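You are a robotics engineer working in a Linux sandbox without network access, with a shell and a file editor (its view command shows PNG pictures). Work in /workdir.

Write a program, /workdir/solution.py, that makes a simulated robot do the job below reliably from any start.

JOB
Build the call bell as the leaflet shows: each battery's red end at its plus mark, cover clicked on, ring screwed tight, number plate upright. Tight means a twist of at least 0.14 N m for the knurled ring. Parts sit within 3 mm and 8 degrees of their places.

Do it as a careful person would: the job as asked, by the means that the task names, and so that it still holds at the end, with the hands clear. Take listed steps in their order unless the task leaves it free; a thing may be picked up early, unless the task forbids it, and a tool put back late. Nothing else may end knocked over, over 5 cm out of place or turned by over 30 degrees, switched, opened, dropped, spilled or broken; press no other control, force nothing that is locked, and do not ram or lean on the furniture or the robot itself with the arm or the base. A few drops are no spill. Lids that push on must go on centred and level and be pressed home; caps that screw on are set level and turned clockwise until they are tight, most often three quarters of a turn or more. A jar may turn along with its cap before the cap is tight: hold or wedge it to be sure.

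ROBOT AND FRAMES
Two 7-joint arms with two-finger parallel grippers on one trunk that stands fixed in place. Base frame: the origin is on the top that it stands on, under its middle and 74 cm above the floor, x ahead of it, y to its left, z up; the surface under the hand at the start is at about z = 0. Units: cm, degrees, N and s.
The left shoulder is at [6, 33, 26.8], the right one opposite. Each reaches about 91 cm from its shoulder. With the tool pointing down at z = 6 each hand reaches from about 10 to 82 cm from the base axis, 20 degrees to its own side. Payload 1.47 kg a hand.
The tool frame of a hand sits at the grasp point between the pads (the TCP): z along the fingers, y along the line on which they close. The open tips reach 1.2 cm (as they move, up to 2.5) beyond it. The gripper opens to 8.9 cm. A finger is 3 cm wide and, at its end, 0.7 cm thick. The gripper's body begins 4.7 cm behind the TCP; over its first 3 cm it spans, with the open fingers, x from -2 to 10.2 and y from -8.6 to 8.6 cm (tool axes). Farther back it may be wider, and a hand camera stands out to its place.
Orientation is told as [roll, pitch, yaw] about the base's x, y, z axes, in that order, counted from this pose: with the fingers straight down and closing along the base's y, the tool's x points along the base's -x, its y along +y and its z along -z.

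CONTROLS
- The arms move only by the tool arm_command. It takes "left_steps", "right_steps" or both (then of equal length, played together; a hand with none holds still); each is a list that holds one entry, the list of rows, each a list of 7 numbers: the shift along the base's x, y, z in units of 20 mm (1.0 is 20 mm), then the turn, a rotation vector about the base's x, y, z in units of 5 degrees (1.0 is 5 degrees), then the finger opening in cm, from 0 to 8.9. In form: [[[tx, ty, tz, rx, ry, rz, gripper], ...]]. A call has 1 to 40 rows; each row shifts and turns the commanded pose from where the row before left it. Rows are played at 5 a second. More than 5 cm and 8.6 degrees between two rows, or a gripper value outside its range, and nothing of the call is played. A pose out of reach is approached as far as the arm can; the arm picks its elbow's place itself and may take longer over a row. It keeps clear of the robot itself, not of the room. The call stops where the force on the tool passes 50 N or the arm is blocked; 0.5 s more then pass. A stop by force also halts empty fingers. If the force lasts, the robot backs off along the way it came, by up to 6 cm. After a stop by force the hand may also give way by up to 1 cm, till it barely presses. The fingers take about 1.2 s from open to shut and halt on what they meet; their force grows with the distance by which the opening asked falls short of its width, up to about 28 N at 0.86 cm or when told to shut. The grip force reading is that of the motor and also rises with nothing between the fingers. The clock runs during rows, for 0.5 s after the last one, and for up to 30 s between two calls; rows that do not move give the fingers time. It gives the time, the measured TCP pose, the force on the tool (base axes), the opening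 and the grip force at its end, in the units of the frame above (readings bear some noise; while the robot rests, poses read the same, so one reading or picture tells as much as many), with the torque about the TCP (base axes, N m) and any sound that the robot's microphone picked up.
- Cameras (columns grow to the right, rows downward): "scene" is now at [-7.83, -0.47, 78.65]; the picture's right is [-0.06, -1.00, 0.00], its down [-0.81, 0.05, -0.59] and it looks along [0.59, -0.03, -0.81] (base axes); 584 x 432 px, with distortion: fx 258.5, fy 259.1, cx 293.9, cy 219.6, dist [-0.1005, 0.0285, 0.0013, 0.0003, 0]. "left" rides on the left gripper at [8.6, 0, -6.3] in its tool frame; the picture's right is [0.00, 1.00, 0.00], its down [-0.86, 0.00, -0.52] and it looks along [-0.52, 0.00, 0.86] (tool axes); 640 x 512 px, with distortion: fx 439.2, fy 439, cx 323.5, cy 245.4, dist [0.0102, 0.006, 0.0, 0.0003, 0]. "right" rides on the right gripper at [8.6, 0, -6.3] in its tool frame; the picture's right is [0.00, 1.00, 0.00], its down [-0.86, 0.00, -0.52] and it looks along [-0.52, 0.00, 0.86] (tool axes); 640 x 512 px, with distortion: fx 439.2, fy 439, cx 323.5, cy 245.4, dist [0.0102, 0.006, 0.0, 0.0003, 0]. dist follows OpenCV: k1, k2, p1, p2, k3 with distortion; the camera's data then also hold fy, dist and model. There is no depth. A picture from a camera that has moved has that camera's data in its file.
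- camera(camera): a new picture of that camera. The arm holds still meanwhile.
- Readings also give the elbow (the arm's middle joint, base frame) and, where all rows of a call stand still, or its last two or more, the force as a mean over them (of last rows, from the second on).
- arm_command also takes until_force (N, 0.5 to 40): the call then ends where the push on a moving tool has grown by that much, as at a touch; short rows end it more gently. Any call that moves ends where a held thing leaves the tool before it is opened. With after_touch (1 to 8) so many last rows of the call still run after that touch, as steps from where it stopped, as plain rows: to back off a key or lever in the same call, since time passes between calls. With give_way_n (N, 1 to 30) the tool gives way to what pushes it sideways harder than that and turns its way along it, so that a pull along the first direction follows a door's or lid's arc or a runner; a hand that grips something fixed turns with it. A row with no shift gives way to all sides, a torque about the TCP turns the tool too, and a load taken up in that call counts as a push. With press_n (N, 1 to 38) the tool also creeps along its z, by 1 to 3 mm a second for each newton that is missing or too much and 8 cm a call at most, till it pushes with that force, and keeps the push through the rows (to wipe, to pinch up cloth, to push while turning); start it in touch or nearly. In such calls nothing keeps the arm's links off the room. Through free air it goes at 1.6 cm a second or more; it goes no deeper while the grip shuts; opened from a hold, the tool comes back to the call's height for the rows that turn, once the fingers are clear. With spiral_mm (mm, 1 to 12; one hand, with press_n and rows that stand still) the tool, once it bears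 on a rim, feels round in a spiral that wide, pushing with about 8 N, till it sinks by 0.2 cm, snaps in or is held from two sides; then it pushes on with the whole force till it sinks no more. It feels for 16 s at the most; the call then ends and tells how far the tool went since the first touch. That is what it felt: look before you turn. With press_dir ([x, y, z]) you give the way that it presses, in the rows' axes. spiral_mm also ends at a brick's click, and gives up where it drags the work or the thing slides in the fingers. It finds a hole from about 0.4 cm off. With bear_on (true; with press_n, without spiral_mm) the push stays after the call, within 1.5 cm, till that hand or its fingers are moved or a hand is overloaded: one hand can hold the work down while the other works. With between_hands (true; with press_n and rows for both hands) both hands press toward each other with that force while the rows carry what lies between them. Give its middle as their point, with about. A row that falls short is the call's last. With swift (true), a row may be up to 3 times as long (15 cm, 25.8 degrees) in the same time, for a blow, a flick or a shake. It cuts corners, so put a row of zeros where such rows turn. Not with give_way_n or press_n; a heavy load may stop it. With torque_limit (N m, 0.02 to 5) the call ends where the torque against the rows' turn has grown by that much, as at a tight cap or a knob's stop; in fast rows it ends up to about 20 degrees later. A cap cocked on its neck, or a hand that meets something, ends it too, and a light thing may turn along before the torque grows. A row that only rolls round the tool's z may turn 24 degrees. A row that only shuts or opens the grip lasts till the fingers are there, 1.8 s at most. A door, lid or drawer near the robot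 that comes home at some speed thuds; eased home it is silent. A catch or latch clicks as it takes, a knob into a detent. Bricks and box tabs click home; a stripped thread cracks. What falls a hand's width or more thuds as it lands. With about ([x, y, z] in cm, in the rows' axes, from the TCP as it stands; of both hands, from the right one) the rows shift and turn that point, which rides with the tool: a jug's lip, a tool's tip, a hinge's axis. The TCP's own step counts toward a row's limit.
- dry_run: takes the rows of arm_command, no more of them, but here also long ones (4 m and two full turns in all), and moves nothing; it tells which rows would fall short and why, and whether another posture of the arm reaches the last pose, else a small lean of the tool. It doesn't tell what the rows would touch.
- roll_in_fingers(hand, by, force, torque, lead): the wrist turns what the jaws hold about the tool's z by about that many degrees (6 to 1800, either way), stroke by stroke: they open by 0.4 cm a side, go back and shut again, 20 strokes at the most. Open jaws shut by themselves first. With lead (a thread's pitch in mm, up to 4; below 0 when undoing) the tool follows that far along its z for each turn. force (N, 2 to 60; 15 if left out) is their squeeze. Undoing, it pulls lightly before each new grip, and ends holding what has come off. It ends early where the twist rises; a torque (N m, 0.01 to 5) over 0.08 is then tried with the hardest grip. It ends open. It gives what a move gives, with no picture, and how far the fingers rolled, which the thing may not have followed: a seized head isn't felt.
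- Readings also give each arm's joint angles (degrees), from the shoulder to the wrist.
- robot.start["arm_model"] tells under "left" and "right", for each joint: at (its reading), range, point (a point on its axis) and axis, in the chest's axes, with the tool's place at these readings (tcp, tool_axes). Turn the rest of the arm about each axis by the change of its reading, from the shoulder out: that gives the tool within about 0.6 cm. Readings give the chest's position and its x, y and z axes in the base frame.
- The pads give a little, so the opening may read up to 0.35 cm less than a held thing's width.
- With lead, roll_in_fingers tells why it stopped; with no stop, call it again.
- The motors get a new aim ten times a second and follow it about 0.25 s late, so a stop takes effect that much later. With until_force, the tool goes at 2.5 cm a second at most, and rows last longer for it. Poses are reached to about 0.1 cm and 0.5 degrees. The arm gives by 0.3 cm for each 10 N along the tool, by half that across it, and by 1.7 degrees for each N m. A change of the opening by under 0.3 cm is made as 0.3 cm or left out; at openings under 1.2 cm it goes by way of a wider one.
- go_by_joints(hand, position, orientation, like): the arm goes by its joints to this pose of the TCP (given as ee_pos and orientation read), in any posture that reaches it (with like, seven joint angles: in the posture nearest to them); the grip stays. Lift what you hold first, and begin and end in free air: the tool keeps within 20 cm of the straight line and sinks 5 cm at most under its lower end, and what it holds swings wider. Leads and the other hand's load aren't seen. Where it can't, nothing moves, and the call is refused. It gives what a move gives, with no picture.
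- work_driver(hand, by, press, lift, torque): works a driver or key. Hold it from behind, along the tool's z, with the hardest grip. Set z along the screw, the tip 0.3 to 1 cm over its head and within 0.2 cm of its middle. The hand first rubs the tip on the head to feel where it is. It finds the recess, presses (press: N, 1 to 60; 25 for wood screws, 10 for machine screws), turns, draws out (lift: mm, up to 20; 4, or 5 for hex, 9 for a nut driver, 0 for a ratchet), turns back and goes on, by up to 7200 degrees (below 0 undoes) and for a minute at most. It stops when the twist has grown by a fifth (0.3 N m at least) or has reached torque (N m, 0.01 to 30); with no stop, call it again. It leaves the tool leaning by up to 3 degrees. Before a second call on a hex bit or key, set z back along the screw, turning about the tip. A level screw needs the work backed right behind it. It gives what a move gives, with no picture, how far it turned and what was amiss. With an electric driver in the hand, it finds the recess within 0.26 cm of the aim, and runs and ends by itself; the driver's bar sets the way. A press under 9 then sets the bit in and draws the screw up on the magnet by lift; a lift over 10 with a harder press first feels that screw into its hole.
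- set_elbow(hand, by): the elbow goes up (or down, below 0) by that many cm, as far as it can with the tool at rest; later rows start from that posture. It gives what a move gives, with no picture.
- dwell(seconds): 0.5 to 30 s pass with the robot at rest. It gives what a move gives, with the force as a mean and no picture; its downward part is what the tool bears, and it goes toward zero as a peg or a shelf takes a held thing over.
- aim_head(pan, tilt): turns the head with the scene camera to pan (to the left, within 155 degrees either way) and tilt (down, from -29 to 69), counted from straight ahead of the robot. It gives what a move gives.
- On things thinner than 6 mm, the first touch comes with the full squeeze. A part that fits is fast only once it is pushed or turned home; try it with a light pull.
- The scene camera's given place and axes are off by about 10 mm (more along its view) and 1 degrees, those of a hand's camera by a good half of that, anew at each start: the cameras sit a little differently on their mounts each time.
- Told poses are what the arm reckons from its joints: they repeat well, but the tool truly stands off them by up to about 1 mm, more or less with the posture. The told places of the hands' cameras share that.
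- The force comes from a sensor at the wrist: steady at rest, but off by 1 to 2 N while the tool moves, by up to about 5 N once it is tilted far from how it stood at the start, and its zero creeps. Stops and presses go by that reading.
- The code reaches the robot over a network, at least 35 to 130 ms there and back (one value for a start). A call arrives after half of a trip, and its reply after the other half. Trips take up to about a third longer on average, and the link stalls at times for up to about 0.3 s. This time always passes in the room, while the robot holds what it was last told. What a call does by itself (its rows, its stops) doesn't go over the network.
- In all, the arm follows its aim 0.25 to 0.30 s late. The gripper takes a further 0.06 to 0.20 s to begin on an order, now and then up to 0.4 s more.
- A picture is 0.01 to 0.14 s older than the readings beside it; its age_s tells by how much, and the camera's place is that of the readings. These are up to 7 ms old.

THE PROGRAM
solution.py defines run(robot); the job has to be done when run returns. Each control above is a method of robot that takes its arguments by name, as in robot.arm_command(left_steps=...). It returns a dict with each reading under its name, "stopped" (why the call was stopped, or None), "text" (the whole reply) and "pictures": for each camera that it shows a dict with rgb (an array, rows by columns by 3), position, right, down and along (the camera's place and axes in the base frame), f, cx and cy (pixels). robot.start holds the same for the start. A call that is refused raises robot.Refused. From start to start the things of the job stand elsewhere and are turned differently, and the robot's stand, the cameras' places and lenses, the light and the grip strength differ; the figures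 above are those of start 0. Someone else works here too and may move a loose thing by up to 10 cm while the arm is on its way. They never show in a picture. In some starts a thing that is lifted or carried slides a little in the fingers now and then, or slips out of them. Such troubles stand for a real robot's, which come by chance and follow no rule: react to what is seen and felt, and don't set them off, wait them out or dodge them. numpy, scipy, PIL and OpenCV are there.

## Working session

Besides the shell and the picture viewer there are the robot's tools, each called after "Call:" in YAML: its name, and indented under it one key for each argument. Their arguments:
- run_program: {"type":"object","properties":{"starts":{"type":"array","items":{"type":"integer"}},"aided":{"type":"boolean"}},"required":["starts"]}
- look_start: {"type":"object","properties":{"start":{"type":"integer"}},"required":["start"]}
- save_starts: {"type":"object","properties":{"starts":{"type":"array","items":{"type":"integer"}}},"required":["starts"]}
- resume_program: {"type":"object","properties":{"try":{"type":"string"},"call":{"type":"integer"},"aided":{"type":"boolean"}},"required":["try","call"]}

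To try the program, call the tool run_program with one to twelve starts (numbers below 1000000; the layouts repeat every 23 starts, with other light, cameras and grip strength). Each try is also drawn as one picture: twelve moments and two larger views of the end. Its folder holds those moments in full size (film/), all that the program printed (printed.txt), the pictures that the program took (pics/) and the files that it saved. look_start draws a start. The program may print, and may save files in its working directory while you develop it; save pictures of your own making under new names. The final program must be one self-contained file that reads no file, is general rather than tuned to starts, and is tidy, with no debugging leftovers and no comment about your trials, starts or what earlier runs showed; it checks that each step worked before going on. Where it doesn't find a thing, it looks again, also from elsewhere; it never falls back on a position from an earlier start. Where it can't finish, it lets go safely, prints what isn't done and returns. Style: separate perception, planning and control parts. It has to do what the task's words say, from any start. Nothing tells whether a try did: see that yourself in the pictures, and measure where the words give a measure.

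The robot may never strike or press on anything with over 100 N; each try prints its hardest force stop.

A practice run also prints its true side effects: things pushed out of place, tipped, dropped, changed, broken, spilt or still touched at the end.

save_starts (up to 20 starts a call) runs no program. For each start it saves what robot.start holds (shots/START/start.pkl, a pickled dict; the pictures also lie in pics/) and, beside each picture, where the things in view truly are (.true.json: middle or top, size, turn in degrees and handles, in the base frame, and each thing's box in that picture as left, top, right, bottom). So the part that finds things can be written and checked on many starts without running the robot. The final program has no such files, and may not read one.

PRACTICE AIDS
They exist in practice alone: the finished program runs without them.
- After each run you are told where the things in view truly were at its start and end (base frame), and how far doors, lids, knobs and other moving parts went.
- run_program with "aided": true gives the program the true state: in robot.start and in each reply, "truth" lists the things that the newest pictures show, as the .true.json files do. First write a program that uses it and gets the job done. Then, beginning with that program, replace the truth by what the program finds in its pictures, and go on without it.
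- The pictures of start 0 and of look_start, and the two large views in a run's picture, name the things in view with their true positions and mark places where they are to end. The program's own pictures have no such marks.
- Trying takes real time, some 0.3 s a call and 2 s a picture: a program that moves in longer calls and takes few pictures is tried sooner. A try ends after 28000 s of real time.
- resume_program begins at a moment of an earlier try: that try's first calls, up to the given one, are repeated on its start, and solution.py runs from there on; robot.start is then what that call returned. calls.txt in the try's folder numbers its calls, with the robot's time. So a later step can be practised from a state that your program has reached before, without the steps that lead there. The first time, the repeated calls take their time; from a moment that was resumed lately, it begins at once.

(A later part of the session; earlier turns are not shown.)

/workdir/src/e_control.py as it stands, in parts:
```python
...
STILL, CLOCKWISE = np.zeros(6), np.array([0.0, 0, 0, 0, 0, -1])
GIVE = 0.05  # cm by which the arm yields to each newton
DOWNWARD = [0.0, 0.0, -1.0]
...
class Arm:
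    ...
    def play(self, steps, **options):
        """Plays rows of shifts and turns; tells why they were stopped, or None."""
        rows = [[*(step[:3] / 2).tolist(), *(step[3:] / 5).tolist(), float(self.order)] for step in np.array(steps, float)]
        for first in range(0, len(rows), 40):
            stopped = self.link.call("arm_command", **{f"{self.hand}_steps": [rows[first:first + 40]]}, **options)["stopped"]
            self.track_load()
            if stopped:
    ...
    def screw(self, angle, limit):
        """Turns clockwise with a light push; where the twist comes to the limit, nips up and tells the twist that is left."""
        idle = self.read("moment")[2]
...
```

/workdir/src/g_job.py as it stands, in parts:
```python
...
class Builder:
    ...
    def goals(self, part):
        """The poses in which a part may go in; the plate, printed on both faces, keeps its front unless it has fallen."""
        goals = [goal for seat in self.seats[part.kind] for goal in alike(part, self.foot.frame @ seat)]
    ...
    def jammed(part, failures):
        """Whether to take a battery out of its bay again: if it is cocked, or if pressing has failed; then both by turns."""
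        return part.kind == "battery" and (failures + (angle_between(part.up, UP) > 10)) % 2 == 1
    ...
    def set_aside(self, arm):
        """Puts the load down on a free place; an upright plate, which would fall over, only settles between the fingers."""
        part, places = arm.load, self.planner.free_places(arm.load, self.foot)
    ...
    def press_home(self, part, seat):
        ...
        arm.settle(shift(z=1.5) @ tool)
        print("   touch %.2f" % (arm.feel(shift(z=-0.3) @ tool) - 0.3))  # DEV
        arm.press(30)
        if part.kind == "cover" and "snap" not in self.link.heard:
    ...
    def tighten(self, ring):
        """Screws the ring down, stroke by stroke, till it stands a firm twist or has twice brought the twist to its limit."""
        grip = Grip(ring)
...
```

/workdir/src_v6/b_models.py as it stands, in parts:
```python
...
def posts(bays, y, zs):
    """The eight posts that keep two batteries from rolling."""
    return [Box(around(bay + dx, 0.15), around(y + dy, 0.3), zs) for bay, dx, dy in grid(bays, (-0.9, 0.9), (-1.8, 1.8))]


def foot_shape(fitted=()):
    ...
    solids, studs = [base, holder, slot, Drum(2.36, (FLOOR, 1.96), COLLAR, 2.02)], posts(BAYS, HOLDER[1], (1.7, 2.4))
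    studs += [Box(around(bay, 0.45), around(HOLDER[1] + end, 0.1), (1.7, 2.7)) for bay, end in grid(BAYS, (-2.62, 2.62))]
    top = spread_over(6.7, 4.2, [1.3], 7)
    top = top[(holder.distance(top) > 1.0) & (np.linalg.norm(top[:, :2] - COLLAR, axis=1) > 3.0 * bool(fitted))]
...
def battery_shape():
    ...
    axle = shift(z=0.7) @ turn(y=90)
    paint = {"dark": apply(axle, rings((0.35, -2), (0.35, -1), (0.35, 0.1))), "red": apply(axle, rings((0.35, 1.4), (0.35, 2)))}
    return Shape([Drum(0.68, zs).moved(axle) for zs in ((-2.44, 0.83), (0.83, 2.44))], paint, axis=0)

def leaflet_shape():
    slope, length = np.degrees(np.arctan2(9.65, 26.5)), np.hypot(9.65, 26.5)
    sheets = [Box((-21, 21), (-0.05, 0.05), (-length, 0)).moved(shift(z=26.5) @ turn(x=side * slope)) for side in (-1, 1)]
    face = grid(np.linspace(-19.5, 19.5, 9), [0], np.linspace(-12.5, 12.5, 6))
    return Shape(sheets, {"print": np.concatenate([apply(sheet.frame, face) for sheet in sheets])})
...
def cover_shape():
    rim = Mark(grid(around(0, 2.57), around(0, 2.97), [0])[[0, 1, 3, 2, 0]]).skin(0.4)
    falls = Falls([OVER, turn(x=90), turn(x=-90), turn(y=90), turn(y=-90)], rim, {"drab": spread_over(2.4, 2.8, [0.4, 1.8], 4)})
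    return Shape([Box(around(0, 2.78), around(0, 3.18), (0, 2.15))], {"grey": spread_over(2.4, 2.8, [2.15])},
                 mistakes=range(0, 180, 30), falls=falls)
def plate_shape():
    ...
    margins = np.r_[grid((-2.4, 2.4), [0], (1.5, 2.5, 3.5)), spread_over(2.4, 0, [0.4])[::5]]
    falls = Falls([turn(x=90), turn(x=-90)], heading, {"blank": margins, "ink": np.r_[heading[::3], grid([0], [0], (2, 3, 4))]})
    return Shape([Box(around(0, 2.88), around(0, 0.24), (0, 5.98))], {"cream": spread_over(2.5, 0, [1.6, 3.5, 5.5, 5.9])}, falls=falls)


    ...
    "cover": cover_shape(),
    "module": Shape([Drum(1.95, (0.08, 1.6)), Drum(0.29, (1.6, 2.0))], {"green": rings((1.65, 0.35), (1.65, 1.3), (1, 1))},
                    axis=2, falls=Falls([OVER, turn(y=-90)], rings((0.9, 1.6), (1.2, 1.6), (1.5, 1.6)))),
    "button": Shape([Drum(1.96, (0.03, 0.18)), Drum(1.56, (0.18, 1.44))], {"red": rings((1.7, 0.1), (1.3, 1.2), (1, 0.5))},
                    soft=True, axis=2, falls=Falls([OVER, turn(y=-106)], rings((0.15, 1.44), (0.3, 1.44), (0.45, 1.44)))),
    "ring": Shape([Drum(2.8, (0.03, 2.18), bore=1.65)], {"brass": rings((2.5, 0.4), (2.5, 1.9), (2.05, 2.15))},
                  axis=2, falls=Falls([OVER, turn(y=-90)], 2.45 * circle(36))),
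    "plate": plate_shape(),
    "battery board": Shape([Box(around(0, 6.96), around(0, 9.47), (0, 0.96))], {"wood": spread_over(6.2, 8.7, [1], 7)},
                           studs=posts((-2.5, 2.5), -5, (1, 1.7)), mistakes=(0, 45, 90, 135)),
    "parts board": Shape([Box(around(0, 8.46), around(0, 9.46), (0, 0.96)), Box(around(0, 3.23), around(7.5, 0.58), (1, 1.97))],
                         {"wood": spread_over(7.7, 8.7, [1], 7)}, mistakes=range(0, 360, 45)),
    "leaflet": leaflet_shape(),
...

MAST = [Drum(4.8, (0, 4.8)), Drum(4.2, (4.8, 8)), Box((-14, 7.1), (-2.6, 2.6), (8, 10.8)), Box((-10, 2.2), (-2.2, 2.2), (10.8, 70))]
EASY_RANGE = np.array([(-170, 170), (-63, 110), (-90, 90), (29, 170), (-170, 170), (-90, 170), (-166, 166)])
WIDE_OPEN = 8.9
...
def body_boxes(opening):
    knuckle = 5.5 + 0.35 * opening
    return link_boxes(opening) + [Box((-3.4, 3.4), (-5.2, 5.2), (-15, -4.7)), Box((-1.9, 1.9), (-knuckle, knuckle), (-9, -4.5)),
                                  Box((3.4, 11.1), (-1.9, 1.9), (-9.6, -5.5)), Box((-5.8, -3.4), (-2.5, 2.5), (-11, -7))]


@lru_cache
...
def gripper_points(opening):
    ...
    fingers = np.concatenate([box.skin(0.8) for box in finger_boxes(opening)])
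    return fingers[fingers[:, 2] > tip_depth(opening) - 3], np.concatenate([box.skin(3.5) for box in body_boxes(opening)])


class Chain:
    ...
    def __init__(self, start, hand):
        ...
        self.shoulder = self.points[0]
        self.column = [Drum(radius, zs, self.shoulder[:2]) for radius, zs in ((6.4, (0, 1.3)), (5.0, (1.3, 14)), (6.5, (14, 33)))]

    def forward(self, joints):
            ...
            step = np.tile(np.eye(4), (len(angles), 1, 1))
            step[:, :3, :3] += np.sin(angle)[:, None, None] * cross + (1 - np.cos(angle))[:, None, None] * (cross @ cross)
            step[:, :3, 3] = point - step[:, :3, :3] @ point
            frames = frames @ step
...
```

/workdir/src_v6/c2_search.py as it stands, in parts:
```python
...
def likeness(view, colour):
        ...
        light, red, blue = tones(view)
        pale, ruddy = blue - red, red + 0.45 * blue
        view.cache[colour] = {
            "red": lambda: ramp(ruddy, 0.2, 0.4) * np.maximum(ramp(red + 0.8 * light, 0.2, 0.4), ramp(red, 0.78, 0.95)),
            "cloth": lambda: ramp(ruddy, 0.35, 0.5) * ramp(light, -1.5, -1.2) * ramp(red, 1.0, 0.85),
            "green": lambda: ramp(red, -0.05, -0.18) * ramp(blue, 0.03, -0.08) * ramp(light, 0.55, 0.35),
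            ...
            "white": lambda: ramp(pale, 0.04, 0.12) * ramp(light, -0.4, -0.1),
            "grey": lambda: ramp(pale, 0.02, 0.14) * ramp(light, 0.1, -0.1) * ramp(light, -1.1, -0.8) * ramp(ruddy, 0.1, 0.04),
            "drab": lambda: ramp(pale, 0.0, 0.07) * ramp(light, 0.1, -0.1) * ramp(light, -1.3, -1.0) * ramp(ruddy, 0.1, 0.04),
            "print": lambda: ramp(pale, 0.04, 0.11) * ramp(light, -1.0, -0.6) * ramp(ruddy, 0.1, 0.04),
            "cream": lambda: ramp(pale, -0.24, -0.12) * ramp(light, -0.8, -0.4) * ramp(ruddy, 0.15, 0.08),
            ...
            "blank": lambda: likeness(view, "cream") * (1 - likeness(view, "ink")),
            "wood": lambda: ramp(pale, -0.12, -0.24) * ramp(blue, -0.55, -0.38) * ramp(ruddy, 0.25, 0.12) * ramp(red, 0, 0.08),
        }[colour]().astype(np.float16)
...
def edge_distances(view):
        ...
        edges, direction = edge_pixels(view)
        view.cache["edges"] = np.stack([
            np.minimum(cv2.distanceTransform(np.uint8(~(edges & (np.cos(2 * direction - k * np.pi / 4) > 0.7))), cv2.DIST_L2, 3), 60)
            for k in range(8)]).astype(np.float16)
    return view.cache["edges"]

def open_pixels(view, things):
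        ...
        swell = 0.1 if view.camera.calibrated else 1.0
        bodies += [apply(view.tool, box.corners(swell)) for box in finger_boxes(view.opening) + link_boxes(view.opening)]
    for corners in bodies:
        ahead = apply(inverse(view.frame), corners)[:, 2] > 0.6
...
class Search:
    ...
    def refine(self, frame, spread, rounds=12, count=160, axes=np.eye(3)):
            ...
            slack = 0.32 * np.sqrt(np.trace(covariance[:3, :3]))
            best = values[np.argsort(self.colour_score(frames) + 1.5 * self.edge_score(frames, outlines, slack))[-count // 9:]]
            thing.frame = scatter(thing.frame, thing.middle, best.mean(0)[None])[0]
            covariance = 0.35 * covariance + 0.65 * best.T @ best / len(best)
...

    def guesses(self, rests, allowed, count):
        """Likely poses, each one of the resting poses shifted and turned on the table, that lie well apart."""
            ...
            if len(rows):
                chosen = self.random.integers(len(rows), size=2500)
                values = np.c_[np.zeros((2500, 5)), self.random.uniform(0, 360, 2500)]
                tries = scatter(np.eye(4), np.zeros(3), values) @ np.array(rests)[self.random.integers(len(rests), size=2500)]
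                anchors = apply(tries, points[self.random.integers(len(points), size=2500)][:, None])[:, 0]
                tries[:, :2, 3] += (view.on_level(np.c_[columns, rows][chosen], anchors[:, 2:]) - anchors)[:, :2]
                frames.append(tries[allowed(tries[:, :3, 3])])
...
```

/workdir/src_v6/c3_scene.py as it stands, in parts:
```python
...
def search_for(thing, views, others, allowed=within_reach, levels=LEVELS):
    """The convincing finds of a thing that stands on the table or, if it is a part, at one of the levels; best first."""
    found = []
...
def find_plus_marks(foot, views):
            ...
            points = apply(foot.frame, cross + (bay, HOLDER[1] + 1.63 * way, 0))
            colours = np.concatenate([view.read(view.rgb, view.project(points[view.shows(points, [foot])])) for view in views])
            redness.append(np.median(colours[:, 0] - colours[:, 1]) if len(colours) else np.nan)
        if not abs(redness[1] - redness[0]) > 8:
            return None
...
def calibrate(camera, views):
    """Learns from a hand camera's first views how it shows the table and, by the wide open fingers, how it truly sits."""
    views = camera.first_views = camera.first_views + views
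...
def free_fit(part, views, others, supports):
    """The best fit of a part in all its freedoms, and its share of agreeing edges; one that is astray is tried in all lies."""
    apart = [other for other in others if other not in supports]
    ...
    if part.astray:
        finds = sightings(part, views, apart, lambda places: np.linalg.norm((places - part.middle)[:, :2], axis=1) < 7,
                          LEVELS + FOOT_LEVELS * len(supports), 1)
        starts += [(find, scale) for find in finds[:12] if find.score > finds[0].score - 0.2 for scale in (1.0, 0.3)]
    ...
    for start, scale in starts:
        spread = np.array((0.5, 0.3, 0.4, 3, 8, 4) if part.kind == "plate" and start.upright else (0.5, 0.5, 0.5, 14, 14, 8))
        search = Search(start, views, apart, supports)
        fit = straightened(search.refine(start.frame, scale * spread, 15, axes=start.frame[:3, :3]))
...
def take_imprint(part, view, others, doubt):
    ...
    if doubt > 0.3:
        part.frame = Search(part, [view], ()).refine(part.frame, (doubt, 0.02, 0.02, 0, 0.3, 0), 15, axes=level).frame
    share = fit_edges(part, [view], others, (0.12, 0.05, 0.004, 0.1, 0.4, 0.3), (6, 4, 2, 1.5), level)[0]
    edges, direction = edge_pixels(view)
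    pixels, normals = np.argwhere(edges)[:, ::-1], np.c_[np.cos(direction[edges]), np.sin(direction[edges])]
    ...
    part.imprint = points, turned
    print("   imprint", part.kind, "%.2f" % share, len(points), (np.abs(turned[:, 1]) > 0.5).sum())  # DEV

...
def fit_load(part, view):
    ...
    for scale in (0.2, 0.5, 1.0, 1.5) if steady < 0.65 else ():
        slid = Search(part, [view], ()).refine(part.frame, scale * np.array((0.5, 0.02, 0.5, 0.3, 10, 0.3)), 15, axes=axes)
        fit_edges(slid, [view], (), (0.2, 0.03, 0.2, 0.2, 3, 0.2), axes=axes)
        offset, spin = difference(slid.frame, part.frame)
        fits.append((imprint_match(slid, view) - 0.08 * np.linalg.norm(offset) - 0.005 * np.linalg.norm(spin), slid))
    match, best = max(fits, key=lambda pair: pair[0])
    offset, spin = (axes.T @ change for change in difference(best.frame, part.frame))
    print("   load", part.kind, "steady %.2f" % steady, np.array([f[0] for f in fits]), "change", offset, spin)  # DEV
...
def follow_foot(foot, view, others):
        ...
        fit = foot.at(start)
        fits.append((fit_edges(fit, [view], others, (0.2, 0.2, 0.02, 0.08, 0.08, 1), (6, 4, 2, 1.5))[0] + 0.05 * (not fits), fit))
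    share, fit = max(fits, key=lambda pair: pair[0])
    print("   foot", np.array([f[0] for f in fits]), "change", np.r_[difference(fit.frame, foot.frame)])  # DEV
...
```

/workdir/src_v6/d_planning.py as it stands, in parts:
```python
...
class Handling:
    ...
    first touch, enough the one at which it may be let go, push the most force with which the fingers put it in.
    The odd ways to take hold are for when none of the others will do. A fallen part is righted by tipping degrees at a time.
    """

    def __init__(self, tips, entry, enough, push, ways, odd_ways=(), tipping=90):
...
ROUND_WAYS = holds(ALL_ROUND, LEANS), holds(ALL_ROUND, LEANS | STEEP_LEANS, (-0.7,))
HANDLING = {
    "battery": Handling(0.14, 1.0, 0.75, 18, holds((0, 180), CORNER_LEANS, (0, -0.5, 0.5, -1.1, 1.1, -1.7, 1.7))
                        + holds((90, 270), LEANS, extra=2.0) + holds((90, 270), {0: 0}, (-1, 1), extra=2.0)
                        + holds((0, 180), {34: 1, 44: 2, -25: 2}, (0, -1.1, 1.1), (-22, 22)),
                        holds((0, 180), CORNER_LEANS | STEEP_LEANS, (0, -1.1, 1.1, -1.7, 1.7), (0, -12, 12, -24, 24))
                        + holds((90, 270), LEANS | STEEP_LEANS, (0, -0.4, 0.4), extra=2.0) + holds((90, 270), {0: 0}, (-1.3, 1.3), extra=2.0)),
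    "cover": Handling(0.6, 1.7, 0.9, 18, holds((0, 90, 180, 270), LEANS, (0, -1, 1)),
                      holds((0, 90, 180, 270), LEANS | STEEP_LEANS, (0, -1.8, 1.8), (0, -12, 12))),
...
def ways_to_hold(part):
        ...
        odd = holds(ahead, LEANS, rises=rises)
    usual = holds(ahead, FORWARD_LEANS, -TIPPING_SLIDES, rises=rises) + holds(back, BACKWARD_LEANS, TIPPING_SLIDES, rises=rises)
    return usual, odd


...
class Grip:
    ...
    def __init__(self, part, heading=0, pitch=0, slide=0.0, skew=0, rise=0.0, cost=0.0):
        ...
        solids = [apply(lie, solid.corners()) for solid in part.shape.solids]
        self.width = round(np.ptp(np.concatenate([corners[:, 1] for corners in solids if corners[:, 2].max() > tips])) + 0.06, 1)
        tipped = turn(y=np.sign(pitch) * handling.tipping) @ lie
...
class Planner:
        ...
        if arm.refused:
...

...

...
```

```bash
cd /workdir && cp -r src src_v7 && cat > p1.py <<'EOF'
from ed import ed
ed('b_models.py',
'''    return [Box(around(bay + dx, 0.15), around(y + dy, 0.3), zs) for bay, dx, dy in grid(bays, (-0.9, 0.9), (-1.8, 1.8))]
''','''    return [Box(around(bay + dx, 0.15), around(y + dy, 0.3), zs)
            for bay, dx, dy in grid(bays, (-0.9, 0.9), (-1.8, 1.8))]
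''',
'''around(HOLDER[1] + end, 0.1), (1.7, 2.7)) for bay, end''','''around(HOLDER[1] + end, 0.1), (1.7, 2.7))
              for bay, end''',
'''(0.35, 0.1))), "red"''','''(0.35, 0.1))),
             "red"''',
'''    sheets = [Box((-21, 21), (-0.05, 0.05), (-length, 0)).moved(shift(z=26.5) @ turn(x=side * slope)) for side in (-1, 1)]
''','''    hanging = Box((-21, 21), (-0.05, 0.05), (-length, 0))
    sheets = [hanging.moved(shift(z=26.5) @ turn(x=side * slope)) for side in (-1, 1)]
''',
'''turn(y=90), turn(y=-90)], rim, {"drab"''','''turn(y=90), turn(y=-90)], rim,
                  {"drab"''',
'''    falls = Falls([turn(x=90), turn(x=-90)], heading, {"blank": margins, "ink": np.r_[heading[::3], grid([0], [0], (2, 3, 4))]})
    return Shape([Box(around(0, 2.88), around(0, 0.24), (0, 5.98))], {"cream": spread_over(2.5, 0, [1.6, 3.5, 5.5, 5.9])}, falls=falls)
''','''    writing = np.r_[heading[::3], grid([0], [0], (2, 3, 4))]
    return Shape([Box(around(0, 2.88), around(0, 0.24), (0, 5.98))],
                 {"cream": spread_over(2.5, 0, [1.6, 3.5, 5.5, 5.9])},
                 falls=Falls([turn(x=90), turn(x=-90)], heading, {"blank": margins, "ink": writing}))
''',
'''Drum(0.29, (1.6, 2.0))], {"green": rings((1.65, 0.35), (1.65, 1.3), (1, 1))},
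                    axis=2, falls=''','''Drum(0.29, (1.6, 2.0))],
                    {"green": rings((1.65, 0.35), (1.65, 1.3), (1, 1))}, axis=2,
                    falls=''',
'''Drum(1.56, (0.18, 1.44))], {"red": rings((1.7, 0.1), (1.3, 1.2), (1, 0.5))},
                    soft=True, axis=2, falls=''','''Drum(1.56, (0.18, 1.44))],
                    {"red": rings((1.7, 0.1), (1.3, 1.2), (1, 0.5))}, soft=True, axis=2,
                    falls=''',
'''bore=1.65)], {"brass": rings((2.5, 0.4), (2.5, 1.9), (2.05, 2.15))},
                  axis=2, falls=''','''bore=1.65)],
                  {"brass": rings((2.5, 0.4), (2.5, 1.9), (2.05, 2.15))}, axis=2,
                  falls=''',
'''(0, 0.96)), Box(around(0, 3.23)''','''(0, 0.96)),
                          Box(around(0, 3.23)''',
'''Drum(4.2, (4.8, 8)), Box((-14''','''Drum(4.2, (4.8, 8)),
        Box((-14''',
'''    return link_boxes(opening) + [Box((-3.4, 3.4), (-5.2, 5.2), (-15, -4.7)), Box((-1.9, 1.9), (-knuckle, knuckle), (-9, -4.5)),
                                  Box((3.4, 11.1), (-1.9, 1.9), (-9.6, -5.5)), Box((-5.8, -3.4), (-2.5, 2.5), (-11, -7))]
''','''    return link_boxes(opening) + [
        Box((-3.4, 3.4), (-5.2, 5.2), (-15, -4.7)), Box((-1.9, 1.9), (-knuckle, knuckle), (-9, -4.5)),
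        Box((3.4, 11.1), (-1.9, 1.9), (-9.6, -5.5)), Box((-5.8, -3.4), (-2.5, 2.5), (-11, -7))]
''',
'''self.shoulder[:2]) for radius, zs in''','''self.shoulder[:2])
                       for radius, zs in''',
'''            step[:, :3, :3] += np.sin(angle)[:, None, None] * cross + (1 - np.cos(angle))[:, None, None] * (cross @ cross)
''','''            angle = angle[:, None, None]
            step[:, :3, :3] += np.sin(angle) * cross + (1 - np.cos(angle)) * (cross @ cross)
''',
'''    return fingers[fingers[:, 2] > tip_depth(opening) - 3], np.concatenate([box.skin(3.5) for box in body_boxes(opening)])
''','''    body = np.concatenate([box.skin(3.5) for box in body_boxes(opening)])
    return fingers[fingers[:, 2] > tip_depth(opening) - 3], body
''')
ed('c2_search.py',
'''            "red": lambda: ramp(ruddy, 0.2, 0.4) * np.maximum(ramp(red + 0.8 * light, 0.2, 0.4), ramp(red, 0.78, 0.95)),
''','''            "red": lambda: ramp(ruddy, 0.2, 0.4) * np.maximum(ramp(red + 0.8 * light, 0.2, 0.4), ramp(red, 0.78, 0.95)),
''',
'''        pale, ruddy = blue - red, red + 0.45 * blue
''','''        pale, ruddy = blue - red, red + 0.45 * blue
        cool = ramp(ruddy, 0.1, 0.04)
''',
'''ramp(light, -1.1, -0.8) * ramp(ruddy, 0.1, 0.04)''','''ramp(light, -1.1, -0.8) * cool''',
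'''ramp(light, -1.3, -1.0) * ramp(ruddy, 0.1, 0.04)''','''ramp(light, -1.3, -1.0) * cool''',
'''ramp(light, -1.0, -0.6) * ramp(ruddy, 0.1, 0.04)''','''ramp(light, -1.0, -0.6) * cool''',
'''lambda: ramp(pale, -0.12, -0.24) * ramp(blue, -0.55, -0.38) * ramp(ruddy, 0.25, 0.12) * ramp(red, 0, 0.08),''',
'''lambda: (ramp(pale, -0.12, -0.24) * ramp(blue, -0.55, -0.38)
                             * ramp(ruddy, 0.25, 0.12) * ramp(red, 0, 0.08)),''',
'''        view.cache["edges"] = np.stack([
            np.minimum(cv2.distanceTransform(np.uint8(~(edges & (np.cos(2 * direction - k * np.pi / 4) > 0.7))), cv2.DIST_L2, 3), 60)
            for k in range(8)]).astype(np.float16)
''','''        groups = [edges & (np.cos(2 * direction - k * np.pi / 4) > 0.7) for k in range(8)]
        distances = [cv2.distanceTransform(np.uint8(~group), cv2.DIST_L2, 3) for group in groups]
        view.cache["edges"] = np.minimum(distances, 60).astype(np.float16)
''',
'''        bodies += [apply(view.tool, box.corners(swell)) for box in finger_boxes(view.opening) + link_boxes(view.opening)]
''','''        boxes = finger_boxes(view.opening) + link_boxes(view.opening)
        bodies += [apply(view.tool, box.corners(swell)) for box in boxes]
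''',
'''            best = values[np.argsort(self.colour_score(frames) + 1.5 * self.edge_score(frames, outlines, slack))[-count // 9:]]
''','''            scores = self.colour_score(frames) + 1.5 * self.edge_score(frames, outlines, slack)
            best = values[np.argsort(scores)[-count // 9:]]
''',
'''                chosen = self.random.integers(len(rows), size=2500)
                values = np.c_[np.zeros((2500, 5)), self.random.uniform(0, 360, 2500)]
                tries = scatter(np.eye(4), np.zeros(3), values) @ np.array(rests)[self.random.integers(len(rests), size=2500)]
                anchors = apply(tries, points[self.random.integers(len(points), size=2500)][:, None])[:, 0]
''','''                chosen = self.random.integers(len(rows), size=draws)
                turns = scatter(np.eye(4), np.zeros(3), np.c_[np.zeros((draws, 5)), self.random.uniform(0, 360, draws)])
                tries = turns @ np.array(rests)[self.random.integers(len(rests), size=draws)]
                anchors = apply(tries, points[self.random.integers(len(points), size=draws)][:, None])[:, 0]
''',
'''def guesses(self, rests, allowed, count):''','''def guesses(self, rests, allowed, count, draws=2500):''')
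ed('c3_scene.py',
'''"""The convincing finds of a thing that stands on the table or, if it is a part, at one of the levels; best first."""''',
'''"""The convincing finds of a thing on the table or, if it is a part, at one of the levels; best first."""''',
'''            colours = np.concatenate([view.read(view.rgb, view.project(points[view.shows(points, [foot])])) for view in views])
''','''            colours = np.concatenate([view.read(view.rgb, view.project(points[view.shows(points, [foot])]))
                                      for view in views])
''',
'''"""Learns from a hand camera's first views how it shows the table and, by the wide open fingers, how it truly sits."""''',
'''"""Learns from a hand camera's first views how it shows the table and, by the wide open fingers, how it sits."""''',
'''"""The best fit of a part in all its freedoms, and its share of agreeing edges; one that is astray is tried in all lies."""''',
'''"""The share of agreeing edges and the best fit of a part in all freedoms; one astray is tried in all lies."""
    def nearby(places):
        return np.linalg.norm((places - part.middle)[:, :2], axis=1) < 7
''',
'''lambda places: np.linalg.norm((places - part.middle)[:, :2], axis=1) < 7,
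                          LEVELS''','''nearby, LEVELS''',
'''        spread = np.array((0.5, 0.3, 0.4, 3, 8, 4) if part.kind == "plate" and start.upright else (0.5, 0.5, 0.5, 14, 14, 8))
''','''        on_edge = part.kind == "plate" and start.upright
        spread = np.array((0.5, 0.3, 0.4, 3, 8, 4) if on_edge else (0.5, 0.5, 0.5, 14, 14, 8))
''',
'''        part.frame = Search(part, [view], ()).refine(part.frame, (doubt, 0.02, 0.02, 0, 0.3, 0), 15, axes=level).frame
    share = fit_edges(part, [view], others, (0.12, 0.05, 0.004, 0.1, 0.4, 0.3), (6, 4, 2, 1.5), level)[0]
''','''        part.frame = Search(part, [view], ()).refine(part.frame, (doubt, 0.02, 0.02, 0, 0.3, 0), 15, axes=level).frame
    fit_edges(part, [view], others, (0.12, 0.05, 0.004, 0.1, 0.4, 0.3), (6, 4, 2, 1.5), level)
''',
'''part.kind, "%.2f" % share, len(points)''','''part.kind, len(points)''',
'''        slid = Search(part, [view], ()).refine(part.frame, scale * np.array((0.5, 0.02, 0.5, 0.3, 10, 0.3)), 15, axes=axes)
''','''        spread = scale * np.array((0.5, 0.02, 0.5, 0.3, 10, 0.3))
        slid = Search(part, [view], ()).refine(part.frame, spread, 15, axes=axes)
''',
'''    match, best = max(fits, key=lambda pair: pair[0])
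''','''    best = max(fits, key=lambda pair: pair[0])[1]
''',
'''        fits.append((fit_edges(fit, [view], others, (0.2, 0.2, 0.02, 0.08, 0.08, 1), (6, 4, 2, 1.5))[0] + 0.05 * (not fits), fit))
''','''        share = fit_edges(fit, [view], others, (0.2, 0.2, 0.02, 0.08, 0.08, 1), (6, 4, 2, 1.5))[0]
        fits.append((share + 0.05 * (start is foot.frame), fit))
''')
ed('d_planning.py',
'''    The odd ways to take hold are for when none of the others will do. A fallen part is righted by tipping degrees at a time.
''','''    The odd ways to take hold are for when none of the others will do. A fallen part is righted by tipping
    degrees at a time.
''',
'''HANDLING = {
    "battery": Handling(0.14, 1.0, 0.75, 18, holds((0, 180), CORNER_LEANS, (0, -0.5, 0.5, -1.1, 1.1, -1.7, 1.7))
                        + holds((90, 270), LEANS, extra=2.0) + holds((90, 270), {0: 0}, (-1, 1), extra=2.0)
                        + holds((0, 180), {34: 1, 44: 2, -25: 2}, (0, -1.1, 1.1), (-22, 22)),
                        holds((0, 180), CORNER_LEANS | STEEP_LEANS, (0, -1.1, 1.1, -1.7, 1.7), (0, -12, 12, -24, 24))
                        + holds((90, 270), LEANS | STEEP_LEANS, (0, -0.4, 0.4), extra=2.0) + holds((90, 270), {0: 0}, (-1.3, 1.3), extra=2.0)),
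''','''BATTERY_WAYS = (
    holds((0, 180), CORNER_LEANS, (0, -0.5, 0.5, -1.1, 1.1, -1.7, 1.7))
    + holds((90, 270), LEANS, extra=2.0)
    + holds((90, 270), {0: 0}, (-1, 1), extra=2.0)
    + holds((0, 180), {34: 1, 44: 2, -25: 2}, (0, -1.1, 1.1), (-22, 22)),
    holds((0, 180), CORNER_LEANS | STEEP_LEANS, (0, -1.1, 1.1, -1.7, 1.7), (0, -12, 12, -24, 24))
    + holds((90, 270), LEANS | STEEP_LEANS, (0, -0.4, 0.4), extra=2.0)
    + holds((90, 270), {0: 0}, (-1.3, 1.3), extra=2.0))
HANDLING = {
    "battery": Handling(0.14, 1.0, 0.75, 18, *BATTERY_WAYS),
''',
'''    usual = holds(ahead, FORWARD_LEANS, -TIPPING_SLIDES, rises=rises) + holds(back, BACKWARD_LEANS, TIPPING_SLIDES, rises=rises)
    return usual, odd
''','''    forward = holds(ahead, FORWARD_LEANS, -TIPPING_SLIDES, rises=rises)
    return forward + holds(back, BACKWARD_LEANS, TIPPING_SLIDES, rises=rises), odd
''',
'''        self.width = round(np.ptp(np.concatenate([corners[:, 1] for corners in solids if corners[:, 2].max() > tips])) + 0.06, 1)
''','''        between_pads = np.concatenate([corners for corners in solids if corners[:, 2].max() > tips])
        self.width = round(np.ptp(between_pads[:, 1]) + 0.06, 1)
''',
'''        own = np.min([self.robot_gaps(arm, hand).min(1) - 1.0, upper_arm.min((1, 2)),
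                      (self.robot_gaps(arm, centres[:, 3:]) - radii[3:]).min(1) + 1.0,
                      self.berth_gaps(arm, hand[:, ::4]).min(1), (self.berth_gaps(arm, centres) - radii).min(1)], axis=0)
''','''        own = np.min([self.robot_gaps(arm, hand).min(1) - 1.0, upper_arm.min((1, 2)),
                      (self.robot_gaps(arm, centres[:, 3:]) - radii[3:]).min(1) + 1.0,
                      self.berth_gaps(arm, hand[:, ::4]).min(1),
                      (self.berth_gaps(arm, centres) - radii).min(1)], axis=0)
''',
'''        return self.shortest_way(arm, goal, 3.5 if arm.load is None else 2.5, 0.2) or self.shortest_way(arm, goal, 1.0, 0.05)
''','''        roomy = self.shortest_way(arm, goal, 3.5 if arm.load is None else 2.5, 0.2)
        return roomy or self.shortest_way(arm, goal, 1.0, 0.05)
''',
'''"""Like placing, for putting a part aside on one of the places; a fallen part that cannot be tipped is turned."""''',
'''"""Like placing, to put a part aside on one of the places; a fallen part that cannot be tipped is turned."""''',
'''            goals = [place @ lie for place in places if not untipped or np.linalg.norm(difference(place @ lie, part.frame)[1]) > 60]
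''','''            goals = [place @ lie for place in places
                     if not untipped or np.linalg.norm(difference(place @ lie, part.frame)[1]) > 60]
''',
'''"""For each pose of a part on its side, the cost of reaching for it with the lean that it takes to stand it up."""
        tools = [standing(*part.at(frame).middle[:2], 0.5, footward(frame)) @ fingertip_pose(59, 7.0, 1.0) for frame in frames]
        return np.min([self.approaches(arm, tools, PICK_LIFT * UP, (7.0,), [part], PICK_BACK)[1] for arm in self.arms], axis=0)
''','''"""For each pose of a part on its side, the cost of reaching for it with the lean that stands it up."""
        hand = fingertip_pose(59, 7.0, 1.0)
        tools = [standing(*part.at(frame).middle[:2], 0.5, footward(frame)) @ hand for frame in frames]
        costs = [self.approaches(arm, tools, PICK_LIFT * UP, (7.0,), [part], PICK_BACK)[1] for arm in self.arms]
        return np.min(costs, axis=0)
''',
'''        """The picks after which a part can go to one of the goals or, at a charge, aside to one of the places; best first.

        The first of the arms is preferred.
''','''        """The picks after which a part can go to one of the goals or, at a charge, aside to one of the places.

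        The best come first, and the first of the arms is preferred.
''',
'''0.0 if pitch else PAD_HALF) for heading, pitch in options]''','''0.0 if pitch else PAD_HALF)
                 for heading, pitch in options]''',
'''"""The longest clockwise turn that the arm can give the ring: its angle, first tool pose and the posture above."""''',
'''"""The longest clockwise turn that the arm can give the ring: its angle, first tool pose, posture above."""''',
'''        smooth = (np.abs(np.roll(postures, -1, 0) - postures).max(1) < 40) & (costs < np.inf) & (np.roll(costs, -1) < np.inf)
''','''        usable = costs < np.inf
        smooth = (np.abs(np.roll(postures, -1, 0) - postures).max(1) < 40) & usable & np.roll(usable, -1)
''')
ed('e_control.py',
'''        rows = [[*(step[:3] / 2).tolist(), *(step[3:] / 5).tolist(), float(self.order)] for step in np.array(steps, float)]
        for first in range(0, len(rows), 40):
            stopped = self.link.call("arm_command", **{f"{self.hand}_steps": [rows[first:first + 40]]}, **options)["stopped"]
''','''        rows = [[*step, float(self.order)] for step in (np.array(steps, float) / ROW_UNITS).tolist()]
        for first in range(0, len(rows), MOST_ROWS):
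            options[f"{self.hand}_steps"] = [rows[first:first + MOST_ROWS]]
            stopped = self.link.call("arm_command", **options)["stopped"]
''',
'''GIVE = 0.05''','''ROW_UNITS, MOST_ROWS = np.array([2, 2, 2, 5, 5, 5]), 40
GIVE = 0.05''',
'''"""Turns clockwise with a light push; where the twist comes to the limit, nips up and tells the twist that is left."""''',
'''"""Turns clockwise with a light push; if the twist comes to the limit, nips up and tells the last twist."""''')
ed('f_scout.py',
'''        self.mover.travel(arm, self.planner.viewpoints(arm, target, distances, [view.eye for view in earlier], **options))
''','''        eyes = [view.eye for view in earlier]
        self.mover.travel(arm, self.planner.viewpoints(arm, target, distances, eyes, **options))
''',
'''        view = View(Camera(), self.link.call("camera", camera="scene")["pictures"]["scene"], robot_bodies=self.robot_bodies())
''','''        picture = self.link.call("camera", camera="scene")["pictures"]["scene"]
        view = View(Camera(), picture, robot_bodies=self.robot_bodies())
''',
'''"""Looks at the foot from close by, till its pose and its plus marks are clear; returns the ways to the marks."""''',
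'''"""Looks at the foot from close by till its pose and plus marks are clear; returns the ways to the marks."""''',
'''"""Searches for a thing that is not where it was: in these views, then around its last place, then everywhere."""''',
'''"""Searches for a thing that has moved: in these views, then around its last place, then everywhere."""''',
'''                found = [plate for board in self.world.all("parts board") if (plate := find_plate(board, group, self.world.besides(board, thing)))]
''','''                found = [plate for board in self.world.all("parts board")
                         if (plate := find_plate(board, group, self.world.besides(board, thing)))]
''',
'''"""Finds how the load sits in the fingers by now, unless it is the plate, which shows only its edge; returns the view."""''',
'''"""Finds how the load sits in the fingers now, but for the plate, which shows its edge; returns the view."""''')
ed('g_job.py',
'''"""The poses in which a part may go in; the plate, printed on both faces, keeps its front unless it has fallen."""''',
'''"""The poses in which a part may go in; the plate, printed on both faces, keeps its front unless it fell."""''',
'''"""Whether to take a battery out of its bay again: if it is cocked, or if pressing has failed; then both by turns."""''',
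'''"""Whether to take a battery out of its bay again: if it is cocked, or if pressing has failed."""''',
'''"""Puts the load down on a free place; an upright plate, which would fall over, only settles between the fingers."""''',
'''"""Puts the load down on a free place; an upright plate, which would fall, only settles in the fingers."""''',
'''"""Screws the ring down, stroke by stroke, till it stands a firm twist or has twice brought the twist to its limit."""''',
'''"""Screws the ring down, stroke by stroke, till it stands a firm twist or has twice stopped the hand."""''',
'''        print("   touch %.2f" % (arm.feel(shift(z=-0.3) @ tool) - 0.3))  # DEV
''','''        arm.feel(shift(z=-0.3) @ tool)
''')
EOF
python p1.py; grep -n "" src/*.py | grep -v "# DEV" | awk -F: '{l=$0; sub(/^[^:]*:[^:]*:/,"",l); if (length(l)>120) print $0}'
cat > final.sh <<'EOF'
#!/bin/sh
python - <<'PY'
import glob
parts=[''.join(l for l in open(f) if not l.rstrip().endswith('# DEV')).strip('\n') for f in sorted(glob.glob('src/*.py'))]
open('solution.py','w').write('\n\n\n'.join(parts)+'\n')
PY
python -m py_compile solution.py && wc -l solution.py
EOF
chmod +x final.sh; ./final.sh
cat > lint.py <<'EOF'
import ast,re,collections,builtins
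s=open('solution.py').read(); t=ast.parse(s)
words=collections.Counter()
for n in ast.walk(t):
    if isinstance(n,ast.Name) and isinstance(n.ctx,ast.Load): words[n.id]+=1
    if isinstance(n,ast.Attribute) and isinstance(n.ctx,ast.Load): words[n.attr]+=1
top=set()
for n in t.body:
    if isinstance(n,(ast.FunctionDef,ast.ClassDef)): 
        if n.name in top: print('dup',n.name)
        top.add(n.name)
    elif isinstance(n,ast.Assign):
        for x in n.targets:
            for y in ast.walk(x):
                if isinstance(y,ast.Name):
                    if y.id in top: print('dup',y.id)
                    top.add(y.id)
    elif isinstance(n,(ast.Import,ast.ImportFrom)): top|={a.asname or a.name for a in n.names}
print('unused top',[n for n in top if not words[n]])
for n in ast.walk(t):
    if isinstance(n,ast.FunctionDef):
        if not words[n.name] and not n.name.startswith('__'): print('unused def',n.name)
        st={x.id for x in ast.walk(n) if isinstance(x,ast.Name) and isinstance(x.ctx,ast.Store)}|{a.arg for a in ast.walk(n) if isinstance(a,ast.arg)}
        ld={x.id for x in ast.walk(n) if isinstance(x,ast.Name) and isinstance(x.ctx,ast.Load)}
        u=st-ld-{'_','self'}
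        if u: print('unused local',n.name,u)
    if isinstance(n,ast.Attribute) and isinstance(n.ctx,ast.Store) and not words[n.attr]: print('unused attr',n.attr)
for n in t.body:
    for f in ([n] if isinstance(n,ast.FunctionDef) else [m for m in n.body if isinstance(m,ast.FunctionDef)] if isinstance(n,ast.ClassDef) else []):
        st={x.id for x in ast.walk(f) if isinstance(x,ast.Name) and isinstance(x.ctx,ast.Store)}|{a.arg for a in ast.walk(f) if isinstance(a,ast.arg)}|{x.name for x in ast.walk(f) if isinstance(x,(ast.FunctionDef,ast.ExceptHandler))}
        u={x.id for x in ast.walk(f) if isinstance(x,ast.Name)}-st-top-set(dir(builtins))
        if u: print('undefined',f.name,u)
EOF
python lint.py; grep -n "print(" solution.py
```

```text
2341 solution.py
unused top ['run']
unused def run
unused local edges {'eye'}
1173:def take_imprint(part, view, others, doubt):
2065:        take_imprint(arm.load, view, self.world.besides(arm.load), doubt)
2137:                print(f"{part.kind}: {trouble}")
2338:        print("The call bell is built.")
2340:        print(f"Not done: {', '.join(builder.todo)} ({trouble})")
```

```bash
cd /workdir && ./build.sh && timeout 500 python sim.py 3 2>&1 | tail -8 | cut -c1-200
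```

```text
 3 ok bat:l25 bat:l25 cov:l0 mod:l0 but:l12 rin:l0 pla:l0 legs 86 short  28s
```

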